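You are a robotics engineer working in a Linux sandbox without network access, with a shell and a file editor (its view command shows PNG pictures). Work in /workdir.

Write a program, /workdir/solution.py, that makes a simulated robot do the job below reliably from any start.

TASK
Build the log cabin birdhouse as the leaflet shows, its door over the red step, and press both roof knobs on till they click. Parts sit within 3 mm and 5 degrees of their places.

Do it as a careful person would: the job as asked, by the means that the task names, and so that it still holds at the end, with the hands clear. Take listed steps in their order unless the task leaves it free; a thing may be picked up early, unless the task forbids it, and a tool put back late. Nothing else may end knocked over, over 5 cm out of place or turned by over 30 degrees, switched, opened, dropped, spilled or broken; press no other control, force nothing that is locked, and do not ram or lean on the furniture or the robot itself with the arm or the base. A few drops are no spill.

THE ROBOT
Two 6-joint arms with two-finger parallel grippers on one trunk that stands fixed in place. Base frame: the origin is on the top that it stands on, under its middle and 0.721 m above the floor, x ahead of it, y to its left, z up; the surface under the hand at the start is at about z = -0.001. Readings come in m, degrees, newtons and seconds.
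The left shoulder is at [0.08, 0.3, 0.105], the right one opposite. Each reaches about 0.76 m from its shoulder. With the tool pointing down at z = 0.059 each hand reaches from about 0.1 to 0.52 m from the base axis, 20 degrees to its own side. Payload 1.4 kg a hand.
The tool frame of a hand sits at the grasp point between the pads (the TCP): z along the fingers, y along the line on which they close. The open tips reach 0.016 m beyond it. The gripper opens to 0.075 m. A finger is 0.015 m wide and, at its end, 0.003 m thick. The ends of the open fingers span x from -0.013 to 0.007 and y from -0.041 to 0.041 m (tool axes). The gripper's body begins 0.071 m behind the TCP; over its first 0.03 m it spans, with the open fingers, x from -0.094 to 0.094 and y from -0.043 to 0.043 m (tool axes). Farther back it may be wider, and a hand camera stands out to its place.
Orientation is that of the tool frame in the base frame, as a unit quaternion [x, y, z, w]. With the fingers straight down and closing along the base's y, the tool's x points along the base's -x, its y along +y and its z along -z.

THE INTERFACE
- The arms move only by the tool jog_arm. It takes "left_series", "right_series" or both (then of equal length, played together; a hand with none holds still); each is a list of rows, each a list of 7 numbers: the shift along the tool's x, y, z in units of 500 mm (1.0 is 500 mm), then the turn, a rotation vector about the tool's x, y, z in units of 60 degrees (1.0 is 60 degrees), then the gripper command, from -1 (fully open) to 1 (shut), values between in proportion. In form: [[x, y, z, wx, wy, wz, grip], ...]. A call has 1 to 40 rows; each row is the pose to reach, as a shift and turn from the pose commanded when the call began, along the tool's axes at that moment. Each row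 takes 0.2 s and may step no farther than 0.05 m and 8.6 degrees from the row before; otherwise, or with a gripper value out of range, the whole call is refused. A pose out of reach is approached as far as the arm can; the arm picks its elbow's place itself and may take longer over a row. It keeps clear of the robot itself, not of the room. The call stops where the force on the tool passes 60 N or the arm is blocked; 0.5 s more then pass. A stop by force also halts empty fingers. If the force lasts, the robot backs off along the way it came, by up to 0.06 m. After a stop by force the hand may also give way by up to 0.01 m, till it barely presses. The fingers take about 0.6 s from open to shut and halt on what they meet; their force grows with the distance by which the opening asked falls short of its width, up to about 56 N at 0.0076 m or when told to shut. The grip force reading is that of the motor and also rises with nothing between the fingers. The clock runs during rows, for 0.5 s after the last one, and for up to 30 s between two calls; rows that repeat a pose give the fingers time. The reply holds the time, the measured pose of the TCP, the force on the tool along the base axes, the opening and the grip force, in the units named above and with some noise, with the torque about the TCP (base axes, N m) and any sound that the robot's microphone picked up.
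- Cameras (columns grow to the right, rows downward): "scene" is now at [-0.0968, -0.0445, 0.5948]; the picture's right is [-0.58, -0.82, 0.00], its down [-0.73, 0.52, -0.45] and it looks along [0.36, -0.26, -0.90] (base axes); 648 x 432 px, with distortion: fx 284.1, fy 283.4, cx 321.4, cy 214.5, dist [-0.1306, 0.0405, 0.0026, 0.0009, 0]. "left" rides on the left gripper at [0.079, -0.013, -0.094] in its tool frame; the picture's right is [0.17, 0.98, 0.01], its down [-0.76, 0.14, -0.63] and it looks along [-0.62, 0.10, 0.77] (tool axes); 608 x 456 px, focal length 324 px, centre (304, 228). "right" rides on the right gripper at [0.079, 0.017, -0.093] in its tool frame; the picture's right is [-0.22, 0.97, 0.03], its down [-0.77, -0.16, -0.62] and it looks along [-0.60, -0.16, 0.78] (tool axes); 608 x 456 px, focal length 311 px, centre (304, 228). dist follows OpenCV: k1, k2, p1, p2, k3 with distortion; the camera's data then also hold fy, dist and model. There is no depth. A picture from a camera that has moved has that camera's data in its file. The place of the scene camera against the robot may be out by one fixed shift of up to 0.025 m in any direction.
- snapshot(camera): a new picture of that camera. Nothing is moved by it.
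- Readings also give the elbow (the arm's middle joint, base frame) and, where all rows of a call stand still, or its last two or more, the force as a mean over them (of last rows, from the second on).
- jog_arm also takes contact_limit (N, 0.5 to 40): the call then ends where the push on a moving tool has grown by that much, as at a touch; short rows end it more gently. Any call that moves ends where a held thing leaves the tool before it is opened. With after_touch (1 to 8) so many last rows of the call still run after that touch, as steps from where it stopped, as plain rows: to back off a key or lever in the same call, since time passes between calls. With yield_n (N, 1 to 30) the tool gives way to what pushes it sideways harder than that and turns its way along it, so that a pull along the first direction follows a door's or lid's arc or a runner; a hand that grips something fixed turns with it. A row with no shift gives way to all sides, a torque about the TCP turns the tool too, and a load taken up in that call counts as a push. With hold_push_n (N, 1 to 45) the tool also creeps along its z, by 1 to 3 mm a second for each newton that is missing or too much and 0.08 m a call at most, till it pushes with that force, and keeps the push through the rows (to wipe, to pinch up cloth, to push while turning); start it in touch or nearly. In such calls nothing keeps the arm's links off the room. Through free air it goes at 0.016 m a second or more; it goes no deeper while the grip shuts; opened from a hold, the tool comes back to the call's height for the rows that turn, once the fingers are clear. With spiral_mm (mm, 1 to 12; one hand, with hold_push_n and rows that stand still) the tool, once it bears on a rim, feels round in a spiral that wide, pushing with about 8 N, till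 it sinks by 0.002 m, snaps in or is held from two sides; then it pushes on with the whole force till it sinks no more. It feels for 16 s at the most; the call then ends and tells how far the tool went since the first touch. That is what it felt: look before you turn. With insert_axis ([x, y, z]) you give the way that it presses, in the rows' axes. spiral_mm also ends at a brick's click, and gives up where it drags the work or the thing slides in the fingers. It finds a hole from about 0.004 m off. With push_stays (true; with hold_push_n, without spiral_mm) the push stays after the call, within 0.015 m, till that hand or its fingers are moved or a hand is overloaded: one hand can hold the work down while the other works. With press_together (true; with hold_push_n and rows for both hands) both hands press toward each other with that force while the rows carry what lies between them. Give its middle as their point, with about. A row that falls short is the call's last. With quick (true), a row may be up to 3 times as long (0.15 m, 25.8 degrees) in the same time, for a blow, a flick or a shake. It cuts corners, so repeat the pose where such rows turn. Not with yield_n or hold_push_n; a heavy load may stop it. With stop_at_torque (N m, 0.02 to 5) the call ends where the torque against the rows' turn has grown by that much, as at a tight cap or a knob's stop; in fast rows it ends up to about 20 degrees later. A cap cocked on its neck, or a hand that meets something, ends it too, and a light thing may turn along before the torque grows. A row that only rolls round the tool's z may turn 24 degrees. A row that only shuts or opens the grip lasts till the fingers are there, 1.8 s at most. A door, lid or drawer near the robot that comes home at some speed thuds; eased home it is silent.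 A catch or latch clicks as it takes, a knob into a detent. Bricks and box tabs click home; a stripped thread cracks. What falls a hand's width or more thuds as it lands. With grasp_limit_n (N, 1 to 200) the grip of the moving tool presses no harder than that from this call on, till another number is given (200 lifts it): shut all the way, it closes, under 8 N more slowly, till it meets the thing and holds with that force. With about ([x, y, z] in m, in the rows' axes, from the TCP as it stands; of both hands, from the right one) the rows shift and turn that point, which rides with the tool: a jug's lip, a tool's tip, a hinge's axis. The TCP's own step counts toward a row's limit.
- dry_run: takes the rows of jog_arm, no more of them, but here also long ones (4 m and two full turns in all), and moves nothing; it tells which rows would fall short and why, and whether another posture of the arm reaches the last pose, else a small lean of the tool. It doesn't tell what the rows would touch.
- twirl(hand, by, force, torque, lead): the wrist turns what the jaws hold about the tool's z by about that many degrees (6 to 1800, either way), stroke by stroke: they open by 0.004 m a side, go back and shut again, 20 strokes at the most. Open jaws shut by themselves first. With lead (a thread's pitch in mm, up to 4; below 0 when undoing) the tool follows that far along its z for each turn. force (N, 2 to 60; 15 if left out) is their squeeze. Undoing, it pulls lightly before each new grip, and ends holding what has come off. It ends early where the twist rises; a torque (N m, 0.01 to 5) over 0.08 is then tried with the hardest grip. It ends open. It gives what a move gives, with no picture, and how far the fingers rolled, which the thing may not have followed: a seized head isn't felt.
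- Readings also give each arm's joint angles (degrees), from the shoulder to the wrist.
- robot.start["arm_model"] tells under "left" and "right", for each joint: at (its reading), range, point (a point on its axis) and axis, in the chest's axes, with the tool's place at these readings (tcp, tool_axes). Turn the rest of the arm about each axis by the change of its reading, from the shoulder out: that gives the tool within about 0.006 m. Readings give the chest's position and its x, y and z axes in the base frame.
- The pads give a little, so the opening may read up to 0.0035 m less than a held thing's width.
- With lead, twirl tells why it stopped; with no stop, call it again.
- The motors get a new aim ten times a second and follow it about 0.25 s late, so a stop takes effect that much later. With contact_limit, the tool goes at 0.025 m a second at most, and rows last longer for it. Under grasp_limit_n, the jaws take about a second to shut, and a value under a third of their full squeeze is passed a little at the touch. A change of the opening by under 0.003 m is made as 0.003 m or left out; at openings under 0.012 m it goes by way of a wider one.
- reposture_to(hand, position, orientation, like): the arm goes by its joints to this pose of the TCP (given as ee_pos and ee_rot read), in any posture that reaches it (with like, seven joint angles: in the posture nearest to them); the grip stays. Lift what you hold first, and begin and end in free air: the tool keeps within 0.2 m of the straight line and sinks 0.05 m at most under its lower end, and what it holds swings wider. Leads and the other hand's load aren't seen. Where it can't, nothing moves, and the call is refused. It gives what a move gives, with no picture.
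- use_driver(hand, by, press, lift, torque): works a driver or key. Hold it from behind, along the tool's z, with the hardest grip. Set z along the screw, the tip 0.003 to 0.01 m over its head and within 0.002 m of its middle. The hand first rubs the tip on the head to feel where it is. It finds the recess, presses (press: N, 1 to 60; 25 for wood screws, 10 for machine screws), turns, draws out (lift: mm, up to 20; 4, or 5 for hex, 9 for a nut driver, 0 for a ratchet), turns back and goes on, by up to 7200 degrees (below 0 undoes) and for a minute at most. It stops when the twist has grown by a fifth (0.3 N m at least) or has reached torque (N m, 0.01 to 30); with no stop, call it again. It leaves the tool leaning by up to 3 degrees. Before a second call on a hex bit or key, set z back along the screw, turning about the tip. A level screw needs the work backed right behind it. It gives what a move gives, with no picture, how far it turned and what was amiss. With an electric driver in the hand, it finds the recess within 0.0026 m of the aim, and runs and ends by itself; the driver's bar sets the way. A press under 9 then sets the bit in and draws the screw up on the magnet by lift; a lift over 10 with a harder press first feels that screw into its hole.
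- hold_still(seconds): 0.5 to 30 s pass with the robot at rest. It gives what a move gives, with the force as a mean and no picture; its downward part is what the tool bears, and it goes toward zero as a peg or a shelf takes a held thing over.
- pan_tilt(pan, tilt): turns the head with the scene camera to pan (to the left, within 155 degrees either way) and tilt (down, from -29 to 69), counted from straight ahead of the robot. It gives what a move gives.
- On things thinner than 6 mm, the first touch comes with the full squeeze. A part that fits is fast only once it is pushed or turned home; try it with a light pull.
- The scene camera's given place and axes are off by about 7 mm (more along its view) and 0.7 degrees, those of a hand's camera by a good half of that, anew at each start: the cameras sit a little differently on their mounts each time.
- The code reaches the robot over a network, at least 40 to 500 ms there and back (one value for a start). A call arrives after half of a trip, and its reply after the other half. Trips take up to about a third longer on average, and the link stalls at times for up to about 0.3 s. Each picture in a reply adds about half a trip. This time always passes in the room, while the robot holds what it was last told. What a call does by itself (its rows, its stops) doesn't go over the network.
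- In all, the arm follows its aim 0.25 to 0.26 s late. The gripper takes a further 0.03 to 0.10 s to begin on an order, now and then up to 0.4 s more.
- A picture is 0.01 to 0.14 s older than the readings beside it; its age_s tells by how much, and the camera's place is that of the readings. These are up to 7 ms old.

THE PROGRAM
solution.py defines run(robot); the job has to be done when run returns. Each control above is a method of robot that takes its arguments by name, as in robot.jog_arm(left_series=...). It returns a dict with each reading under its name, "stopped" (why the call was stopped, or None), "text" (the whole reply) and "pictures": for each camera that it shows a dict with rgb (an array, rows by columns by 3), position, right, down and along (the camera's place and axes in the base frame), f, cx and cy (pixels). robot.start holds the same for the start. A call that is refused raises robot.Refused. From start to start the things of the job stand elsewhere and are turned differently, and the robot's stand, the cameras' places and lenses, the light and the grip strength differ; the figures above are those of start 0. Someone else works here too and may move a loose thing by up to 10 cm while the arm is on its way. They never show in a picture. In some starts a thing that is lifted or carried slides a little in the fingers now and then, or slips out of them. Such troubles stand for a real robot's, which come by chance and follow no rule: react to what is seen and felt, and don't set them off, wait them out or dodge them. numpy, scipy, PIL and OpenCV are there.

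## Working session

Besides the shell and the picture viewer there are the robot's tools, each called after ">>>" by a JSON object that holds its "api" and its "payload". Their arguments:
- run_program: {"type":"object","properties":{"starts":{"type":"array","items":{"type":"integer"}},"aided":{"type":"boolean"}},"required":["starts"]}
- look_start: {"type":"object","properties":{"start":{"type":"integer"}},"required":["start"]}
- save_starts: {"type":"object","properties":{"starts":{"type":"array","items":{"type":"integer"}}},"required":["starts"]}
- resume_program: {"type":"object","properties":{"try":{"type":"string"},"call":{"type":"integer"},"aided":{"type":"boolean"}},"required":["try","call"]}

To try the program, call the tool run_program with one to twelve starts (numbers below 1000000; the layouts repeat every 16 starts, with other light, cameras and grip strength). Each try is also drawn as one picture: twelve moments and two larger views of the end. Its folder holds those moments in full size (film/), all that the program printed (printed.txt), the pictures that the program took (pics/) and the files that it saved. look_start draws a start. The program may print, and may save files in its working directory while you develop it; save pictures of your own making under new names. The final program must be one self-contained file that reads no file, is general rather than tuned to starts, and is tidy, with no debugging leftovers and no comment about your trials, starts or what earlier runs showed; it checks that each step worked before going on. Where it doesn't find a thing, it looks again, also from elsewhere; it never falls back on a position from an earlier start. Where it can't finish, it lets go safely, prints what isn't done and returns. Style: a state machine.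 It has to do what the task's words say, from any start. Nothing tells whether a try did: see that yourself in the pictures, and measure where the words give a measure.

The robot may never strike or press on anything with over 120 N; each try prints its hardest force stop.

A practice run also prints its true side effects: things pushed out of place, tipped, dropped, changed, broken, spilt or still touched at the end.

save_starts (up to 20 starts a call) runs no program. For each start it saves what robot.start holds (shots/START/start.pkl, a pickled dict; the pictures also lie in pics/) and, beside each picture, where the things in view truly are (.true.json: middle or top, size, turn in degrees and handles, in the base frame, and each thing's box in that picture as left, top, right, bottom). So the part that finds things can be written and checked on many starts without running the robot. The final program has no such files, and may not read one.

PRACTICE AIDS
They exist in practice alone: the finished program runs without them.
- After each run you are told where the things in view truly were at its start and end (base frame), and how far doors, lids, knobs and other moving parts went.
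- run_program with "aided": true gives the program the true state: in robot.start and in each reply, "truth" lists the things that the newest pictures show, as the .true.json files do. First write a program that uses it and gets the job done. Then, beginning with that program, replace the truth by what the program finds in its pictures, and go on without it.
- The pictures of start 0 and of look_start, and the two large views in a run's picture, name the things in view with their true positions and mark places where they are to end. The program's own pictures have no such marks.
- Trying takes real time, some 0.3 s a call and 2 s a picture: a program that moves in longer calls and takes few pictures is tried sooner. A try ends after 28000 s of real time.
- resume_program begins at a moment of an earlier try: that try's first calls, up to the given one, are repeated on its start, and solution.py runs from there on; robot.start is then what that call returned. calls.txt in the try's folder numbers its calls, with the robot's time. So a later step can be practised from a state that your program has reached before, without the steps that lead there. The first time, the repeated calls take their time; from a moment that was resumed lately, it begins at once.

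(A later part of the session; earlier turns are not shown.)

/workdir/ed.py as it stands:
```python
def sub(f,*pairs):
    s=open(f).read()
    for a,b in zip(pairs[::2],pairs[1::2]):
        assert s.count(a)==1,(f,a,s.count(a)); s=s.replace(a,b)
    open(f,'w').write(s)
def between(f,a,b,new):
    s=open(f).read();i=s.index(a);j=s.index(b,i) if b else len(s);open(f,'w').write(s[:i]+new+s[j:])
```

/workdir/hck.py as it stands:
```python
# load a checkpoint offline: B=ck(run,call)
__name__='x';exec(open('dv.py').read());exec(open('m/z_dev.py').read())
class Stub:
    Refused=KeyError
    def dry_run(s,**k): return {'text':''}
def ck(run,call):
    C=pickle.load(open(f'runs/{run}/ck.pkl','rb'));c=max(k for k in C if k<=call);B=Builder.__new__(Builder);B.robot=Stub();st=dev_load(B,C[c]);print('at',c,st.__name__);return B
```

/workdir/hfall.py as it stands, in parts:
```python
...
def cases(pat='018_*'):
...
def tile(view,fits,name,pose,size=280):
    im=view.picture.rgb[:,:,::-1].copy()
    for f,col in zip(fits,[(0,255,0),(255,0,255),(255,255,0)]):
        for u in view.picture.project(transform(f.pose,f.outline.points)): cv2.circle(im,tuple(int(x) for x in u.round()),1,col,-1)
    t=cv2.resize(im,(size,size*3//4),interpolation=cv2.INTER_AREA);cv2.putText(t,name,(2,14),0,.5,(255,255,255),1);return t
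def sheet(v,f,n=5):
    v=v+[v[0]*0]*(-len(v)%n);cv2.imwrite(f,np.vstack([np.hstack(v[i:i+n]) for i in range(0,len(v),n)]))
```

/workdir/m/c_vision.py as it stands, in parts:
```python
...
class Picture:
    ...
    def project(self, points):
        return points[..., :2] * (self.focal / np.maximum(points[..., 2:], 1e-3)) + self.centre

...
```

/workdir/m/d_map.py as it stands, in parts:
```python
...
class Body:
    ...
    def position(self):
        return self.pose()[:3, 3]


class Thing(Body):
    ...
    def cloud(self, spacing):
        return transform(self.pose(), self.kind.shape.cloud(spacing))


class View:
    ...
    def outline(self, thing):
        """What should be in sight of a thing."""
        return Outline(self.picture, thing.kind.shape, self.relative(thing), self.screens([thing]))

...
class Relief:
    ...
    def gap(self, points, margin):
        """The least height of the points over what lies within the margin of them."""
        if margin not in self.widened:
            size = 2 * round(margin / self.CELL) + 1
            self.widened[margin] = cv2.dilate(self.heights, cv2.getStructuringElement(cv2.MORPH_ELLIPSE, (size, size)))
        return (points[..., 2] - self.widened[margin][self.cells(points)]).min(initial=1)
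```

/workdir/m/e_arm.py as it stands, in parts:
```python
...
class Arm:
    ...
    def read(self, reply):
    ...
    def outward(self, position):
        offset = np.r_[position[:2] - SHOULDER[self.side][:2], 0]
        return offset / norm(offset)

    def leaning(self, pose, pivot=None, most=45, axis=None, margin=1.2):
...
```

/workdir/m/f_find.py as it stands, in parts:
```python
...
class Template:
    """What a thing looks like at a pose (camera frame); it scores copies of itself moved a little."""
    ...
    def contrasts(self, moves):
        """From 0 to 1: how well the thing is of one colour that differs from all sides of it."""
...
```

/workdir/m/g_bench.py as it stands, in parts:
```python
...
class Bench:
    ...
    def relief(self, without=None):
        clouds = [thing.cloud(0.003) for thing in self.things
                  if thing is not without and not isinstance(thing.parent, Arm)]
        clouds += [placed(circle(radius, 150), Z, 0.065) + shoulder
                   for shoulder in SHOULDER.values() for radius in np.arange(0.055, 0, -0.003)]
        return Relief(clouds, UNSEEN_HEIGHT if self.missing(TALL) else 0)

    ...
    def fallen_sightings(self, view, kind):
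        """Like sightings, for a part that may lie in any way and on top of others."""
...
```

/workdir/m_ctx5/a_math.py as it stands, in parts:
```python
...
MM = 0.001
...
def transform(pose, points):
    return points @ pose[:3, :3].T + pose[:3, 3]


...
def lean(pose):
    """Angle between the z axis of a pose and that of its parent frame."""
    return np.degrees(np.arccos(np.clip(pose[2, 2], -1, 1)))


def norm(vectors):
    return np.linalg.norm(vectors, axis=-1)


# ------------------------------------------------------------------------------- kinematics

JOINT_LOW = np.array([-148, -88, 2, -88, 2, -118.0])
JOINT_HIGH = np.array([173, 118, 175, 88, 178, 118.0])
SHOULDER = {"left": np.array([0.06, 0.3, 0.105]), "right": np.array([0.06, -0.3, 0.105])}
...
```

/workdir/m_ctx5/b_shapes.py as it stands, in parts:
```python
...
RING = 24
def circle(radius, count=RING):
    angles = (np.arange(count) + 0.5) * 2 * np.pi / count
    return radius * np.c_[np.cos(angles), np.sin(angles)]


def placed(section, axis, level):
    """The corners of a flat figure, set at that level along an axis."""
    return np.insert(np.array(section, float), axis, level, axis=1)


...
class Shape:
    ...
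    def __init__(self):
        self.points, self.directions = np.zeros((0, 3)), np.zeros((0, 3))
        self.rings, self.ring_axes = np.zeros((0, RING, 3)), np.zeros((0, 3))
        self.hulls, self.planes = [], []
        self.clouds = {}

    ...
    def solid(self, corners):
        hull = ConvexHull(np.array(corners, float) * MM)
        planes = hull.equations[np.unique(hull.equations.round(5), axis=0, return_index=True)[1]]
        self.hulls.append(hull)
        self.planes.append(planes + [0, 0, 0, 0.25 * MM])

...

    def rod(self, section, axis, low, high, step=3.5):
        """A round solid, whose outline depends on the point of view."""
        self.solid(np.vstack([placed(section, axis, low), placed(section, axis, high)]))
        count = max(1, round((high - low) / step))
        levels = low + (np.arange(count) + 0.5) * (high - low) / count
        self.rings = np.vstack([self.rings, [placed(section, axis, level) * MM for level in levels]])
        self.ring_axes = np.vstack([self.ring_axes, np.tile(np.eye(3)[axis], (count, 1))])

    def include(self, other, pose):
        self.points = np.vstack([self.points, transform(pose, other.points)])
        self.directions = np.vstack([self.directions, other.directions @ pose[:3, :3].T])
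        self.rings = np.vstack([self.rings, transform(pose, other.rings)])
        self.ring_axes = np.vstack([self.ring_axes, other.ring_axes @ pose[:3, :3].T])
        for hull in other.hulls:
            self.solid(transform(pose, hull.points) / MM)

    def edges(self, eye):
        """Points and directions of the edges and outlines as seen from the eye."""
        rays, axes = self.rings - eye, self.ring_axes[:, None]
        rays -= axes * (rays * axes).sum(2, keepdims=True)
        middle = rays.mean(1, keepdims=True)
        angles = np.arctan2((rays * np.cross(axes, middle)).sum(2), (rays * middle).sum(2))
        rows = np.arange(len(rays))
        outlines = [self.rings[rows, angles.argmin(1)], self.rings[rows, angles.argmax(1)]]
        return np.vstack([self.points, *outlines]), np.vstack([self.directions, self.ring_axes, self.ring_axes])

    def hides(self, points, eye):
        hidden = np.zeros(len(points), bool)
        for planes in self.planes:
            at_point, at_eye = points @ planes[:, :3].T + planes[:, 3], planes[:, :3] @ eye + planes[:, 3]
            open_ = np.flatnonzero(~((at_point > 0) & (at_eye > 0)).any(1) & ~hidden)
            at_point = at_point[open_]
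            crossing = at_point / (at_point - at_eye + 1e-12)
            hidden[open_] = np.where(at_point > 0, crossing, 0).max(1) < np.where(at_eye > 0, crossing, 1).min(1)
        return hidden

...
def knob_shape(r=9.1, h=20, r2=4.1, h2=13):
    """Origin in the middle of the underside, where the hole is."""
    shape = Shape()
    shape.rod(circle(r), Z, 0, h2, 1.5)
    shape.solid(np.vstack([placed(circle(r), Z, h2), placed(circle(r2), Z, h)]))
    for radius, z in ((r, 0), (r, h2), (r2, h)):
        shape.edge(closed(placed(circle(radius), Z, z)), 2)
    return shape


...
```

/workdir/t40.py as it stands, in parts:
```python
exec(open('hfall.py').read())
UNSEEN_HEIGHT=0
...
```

View /workdir/v/f_knob.png

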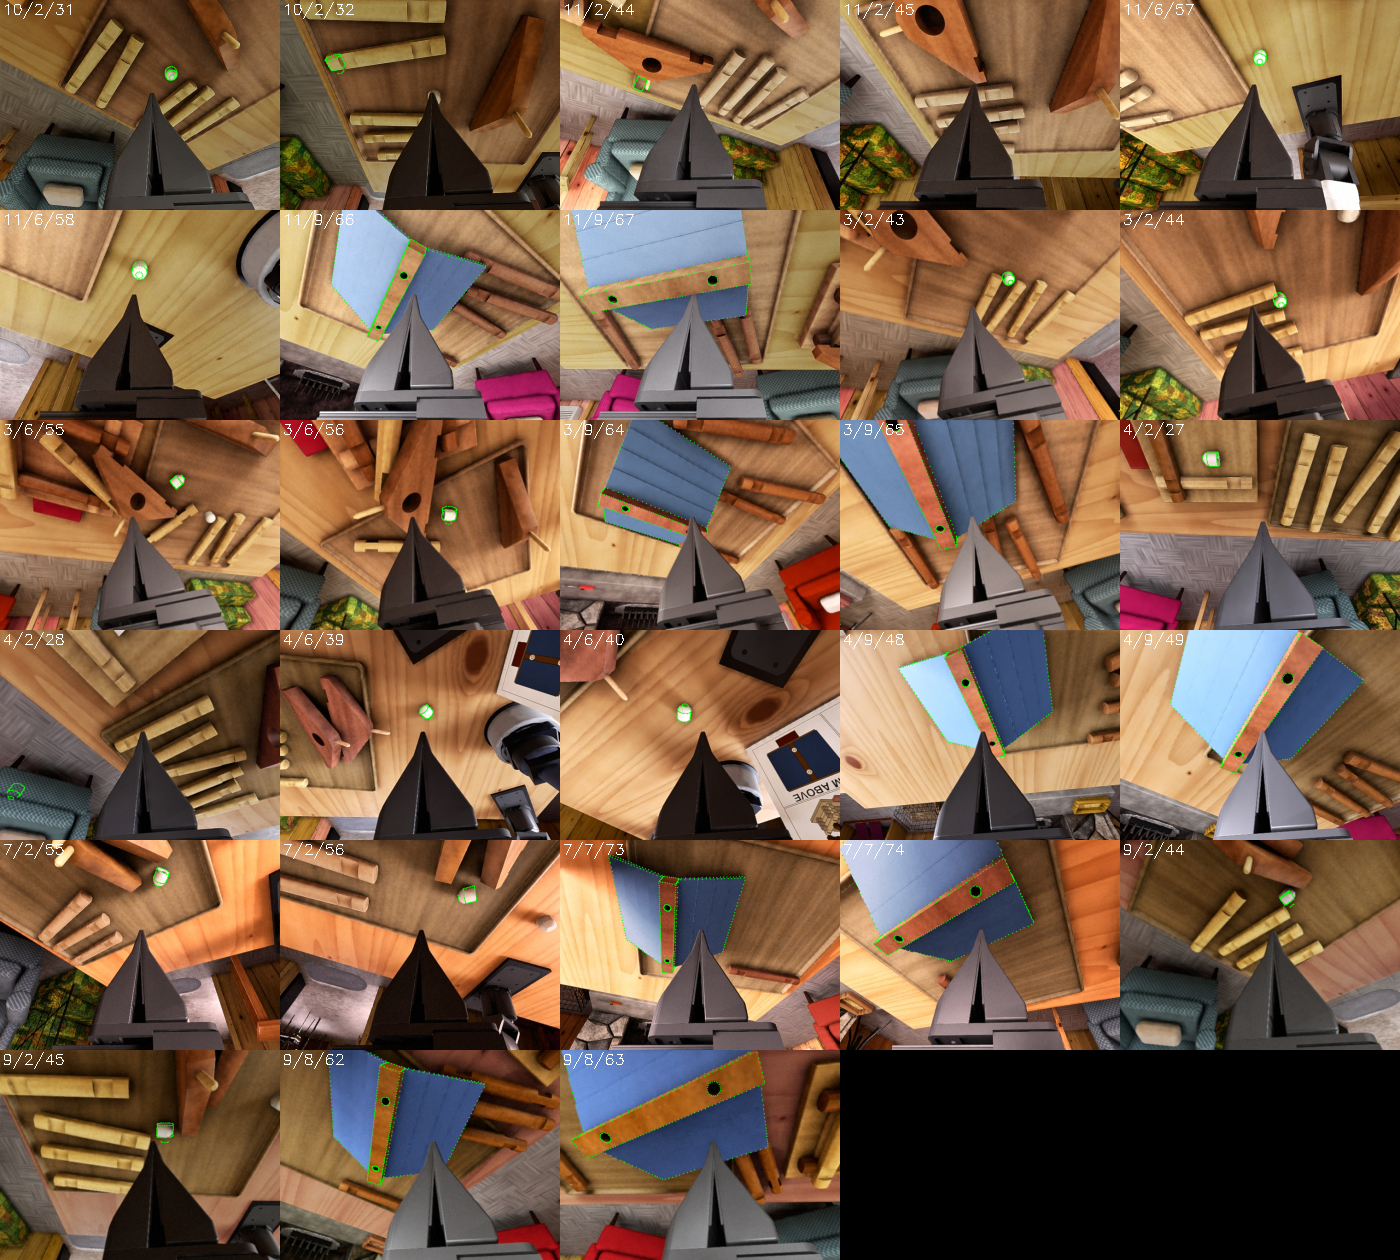

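```bash
cd /workdir && for r in runs/016_* runs/015_*; do awk '/plan .*log/{p=$0} /^   width/{ if (p !~ /False/ && p!="") {print p, $0; getline; getline; print "      ", $0}; p=""}' $r/dbg.txt; done | sed -E 's/ +/ /g; s/ sd .*//' | paste - - | cut -c1-200 | head -24
cat > t41.py <<'E'
exec(open('hfall.py').read())
UNSEEN_HEIGHT=0
tiles=[]
for name,B,mk,kind,pose,th,c0 in cases():
    if name not in ('3/6/55','3/6/56','4/2/27','4/6/39','4/6/40','7/2/55','7/2/56','9/2/44','9/2/45','11/6/58'): continue
    view=mk();B.bench.upset=True
    fits=sorted(B.bench.fallen_sightings(view,kind),key=lambda p:-p[0].score-p[0].match);rel=B.bench.relief()
    fits=[f for f,k in fits if rel.gap(transform(view.camera.pose()@f.pose,k.shape.cloud(.005)),0)<.016 and Template(view.picture, kind, f.pose).contrasts(np.zeros((1, 3)))[0]>.5]
    if not fits: continue
    f=fits[0];u=view.picture.project(transform(f.pose,np.array([0,0,.01]))).astype(int)
    im=cv2.resize(view.picture.rgb[u[1]-28:u[1]+28,u[0]-28:u[0]+28,::-1],None,fx=5,fy=5,interpolation=cv2.INTER_CUBIC)
    for p in (view.picture.project(transform(f.pose,f.outline.points))-u+28.5)*5: cv2.circle(im,tuple(int(x) for x in p),2,(0,200,0),-1)
    cv2.putText(im,name+' %.2f %.2f %d'%(f.score,f.match,lean(view.camera.pose()@f.pose)),(2,14),0,.5,(255,255,0),1);tiles.append(im)
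sheet(tiles,'v/t.png')
E
python t41.py
```

```text
 plan left short log@420,140 3.38 180 [2. 0. 9.3] 0 [405.6 2.5 16. ] width 0.0191	 fit 85 short log@387,7 n=160 sc=0.81 m=0.66 [-0.7 -0.1 0.8 0.7 0.3 -0.1]
 plan right long log@61,-855 4.08 180 [ 2. 3. 12.] 14 [ 387.2 -349.4 15.3] width 0.0208	 fit 84 long log@372,-338 n=140 sc=0.83 m=0.63 [ 0.2 0.2 0.9 -0.5 -0.2 -0.1]
 plan left short log@331,196 3.27 180 [2. 0. 9.3] 0 [355.1 -45.5 15.8] width 0.0192	 fit 71 short log@334,-47 n=159 sc=0.84 m=0.80 [-0.1 -0.2 0.5 -0. -0.2 0. ]
 plan left short log@352,159 3.32 180 [2. 0. 9.3] 0 [355.1 -45.5 15.8] width 0.0192	 fit 81 short log@334,-46 n=158 sc=0.84 m=0.83 [-0. 0. 0.2 0. -0.3 -0.2]
 plan left short log@432,148 4.24 0 [2. 0. 9.3] 0 [431.3 11.2 15.6] width 0.0191	 MOVING [-0.7 -0.9 0.3]
 plan left short log@431,184 3.45 0 [2. 0. 9.3] 0 [408.6 -0.6 15.9] width 0.0191	 fit 83 short log@388,-4 n=157 sc=0.83 m=0.80 [-0.3 -0.1 -0.2 0.9 0.1 -0.1]
 plan right short log@512,63 5.41 0 [14.1 3.2 12.8] 25 [ 465.1 -184.8 15.2] width 0.0205	 fit 79 short log@448,-182 n=151 sc=0.82 m=0.71 [-4. -0.1 -2.5 0.8 0.4 -0.6]
 plan left short log@332,213 3.47 180 [2. 0. 9.3] 0 [403.9 2.2 15.9] width 0.0192	 fit 83 short log@382,-6 n=153 sc=0.75 m=0.52 [-0.9 -0.7 0.6 0.5 -0.1 -0. ]
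 plan right long log@344,-761 5.45 0 [37.3 -3.1 12.3] 14 [ 366.6 -516.3 15.5] width 0.0208	 fit 62 long log@349,-514 n=123 sc=0.83 m=0.67 [-1.5 0.1 -0.7 -0.3 0.2 0.2]
 plan left short log@424,122 4.29 180 [2. 0. 9.3] 0 [423.6 64.5 15.7] width 0.0193	 fit 92 short log@404,63 n=155 sc=0.82 m=0.65 [-1.1 -0.1 0.6 1.8 0.2 0.4]
 plan left short log@397,219 3.27 180 [2. 0. 9.3] 0 [386.2 22.5 15.8] width 0.0192	 fit 97 short log@365,24 n=133 sc=0.78 m=0.62 [-0.3 0. 1.5 -0.9 -0.7 0. ]
 plan left short log@393,169 3.34 180 [2. 0. 9.3] 0 [386.2 22.5 15.8] width 0.0192	 fit 105 short log@367,23 n=130 sc=0.78 m=0.64 [-0.5 -0.1 0.1 -0.4 -0.2 0.2]
 plan left short log@422,184 3.57 0 [2. 0. 9.3] 0 [411.5 1.3 15.7] width 0.0189	 fit 79 short log@392,0 n=165 sc=0.83 m=0.72 [-0.2 0. 0.8 -0.5 -0.3 -0.2]
```

View /workdir/v/t.png

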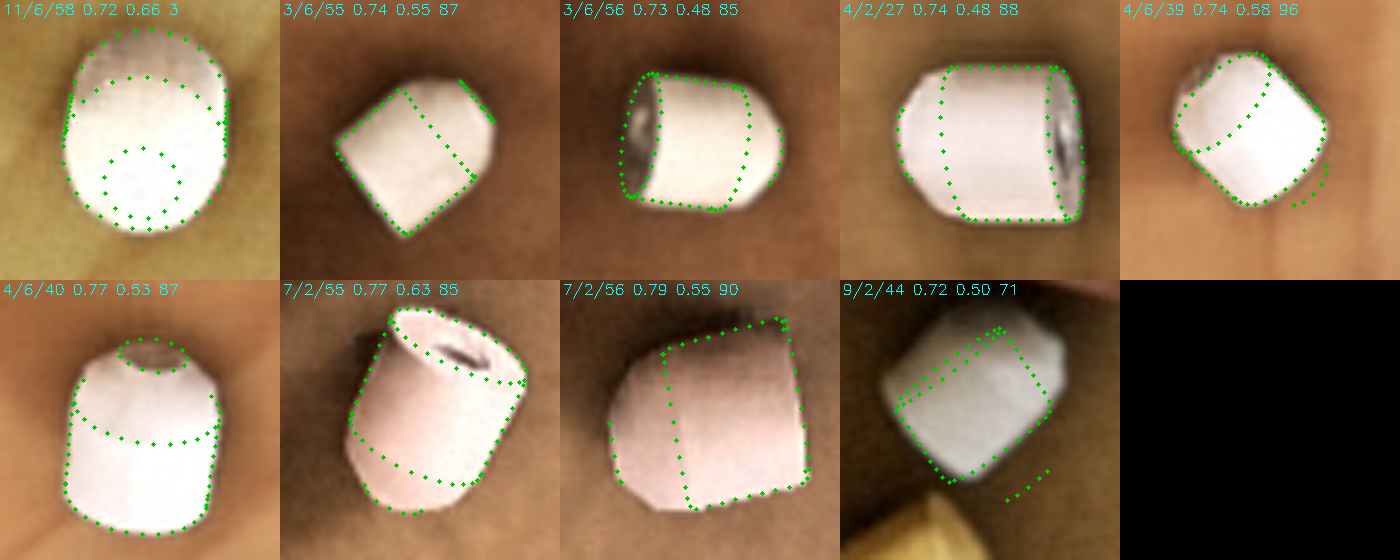

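```bash
cd /workdir && python - <<'E'
from ed import *
sub('m/b_shapes.py',"self.rings, self.ring_axes = np.zeros((0, RING, 3)), np.zeros((0, 3))","self.rings, self.apexes = np.zeros((0, RING, 3)), np.zeros((0, 3))",
"self.ring_axes = np.vstack([self.ring_axes, other.ring_axes @ pose[:3, :3].T])","self.apexes = np.vstack([self.apexes, transform(pose, other.apexes)])",
"    shape.solid(np.vstack([placed(circle(r), Z, h2), placed(circle(r2), Z, h)]))\n","    shape.rod(circle(r), Z, h2, h, 1.2, r2 / r)\n")
between('m/b_shapes.py',"    def rod(","    def include(",'''    def rod(self, section, axis, low, high, step=3.5, taper=1.0):
        """A round solid, whose outline depends on the point of view; it may taper to a share of its section."""
        self.solid(np.vstack([placed(section, axis, low), placed(section * taper, axis, high)]))
        count = max(1, round((high - low) / step))
        rings = [placed(section * (1 + (taper - 1) * share), axis, low + (high - low) * share)
                 for share in (np.arange(count) + 0.5) / count]
        apex = np.eye(3)[axis] * (low + (high - low) / max(1 - taper, 1e-6))
        self.rings = np.vstack([self.rings, np.array(rings) * MM])
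        self.apexes = np.vstack([self.apexes, np.tile(apex * MM, (count, 1))])

''')
between('m/b_shapes.py',"    def edges(","    def hides(",'''    def edges(self, eye):
        """Points and directions of the edges and outlines as seen from the eye."""
        rays, axes = self.rings - eye, unit(self.apexes - eye)[:, None]
        rays -= axes * (rays * axes).sum(2, keepdims=True)
        middle = rays.mean(1, keepdims=True)
        angles = np.arctan2((rays * np.cross(axes, middle)).sum(2), (rays * middle).sum(2))
        rows = np.flatnonzero(np.ptp(angles, axis=1) < 2.5)
        outlines = [self.rings[rows, pick(angles[rows], axis=1)] for pick in (np.argmin, np.argmax)]
        return (np.vstack([self.points, *outlines]),
                np.vstack([self.directions, *(unit(self.apexes[rows] - outline) for outline in outlines)]))

''')
sub('m/a_math.py',"""    return np.linalg.norm(vectors, axis=-1)
""","""    return np.linalg.norm(vectors, axis=-1)


def unit(vectors):
    return vectors / norm(vectors)[..., None]
""")
sub('m/e_arm.py',"""        offset = np.r_[position[:2] - SHOULDER[self.side][:2], 0]
        return offset / norm(offset)
""","""        return unit((position - SHOULDER[self.side]) * [1, 1, 0])
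""")
E
python t41.py
```

```text
(no output)
```

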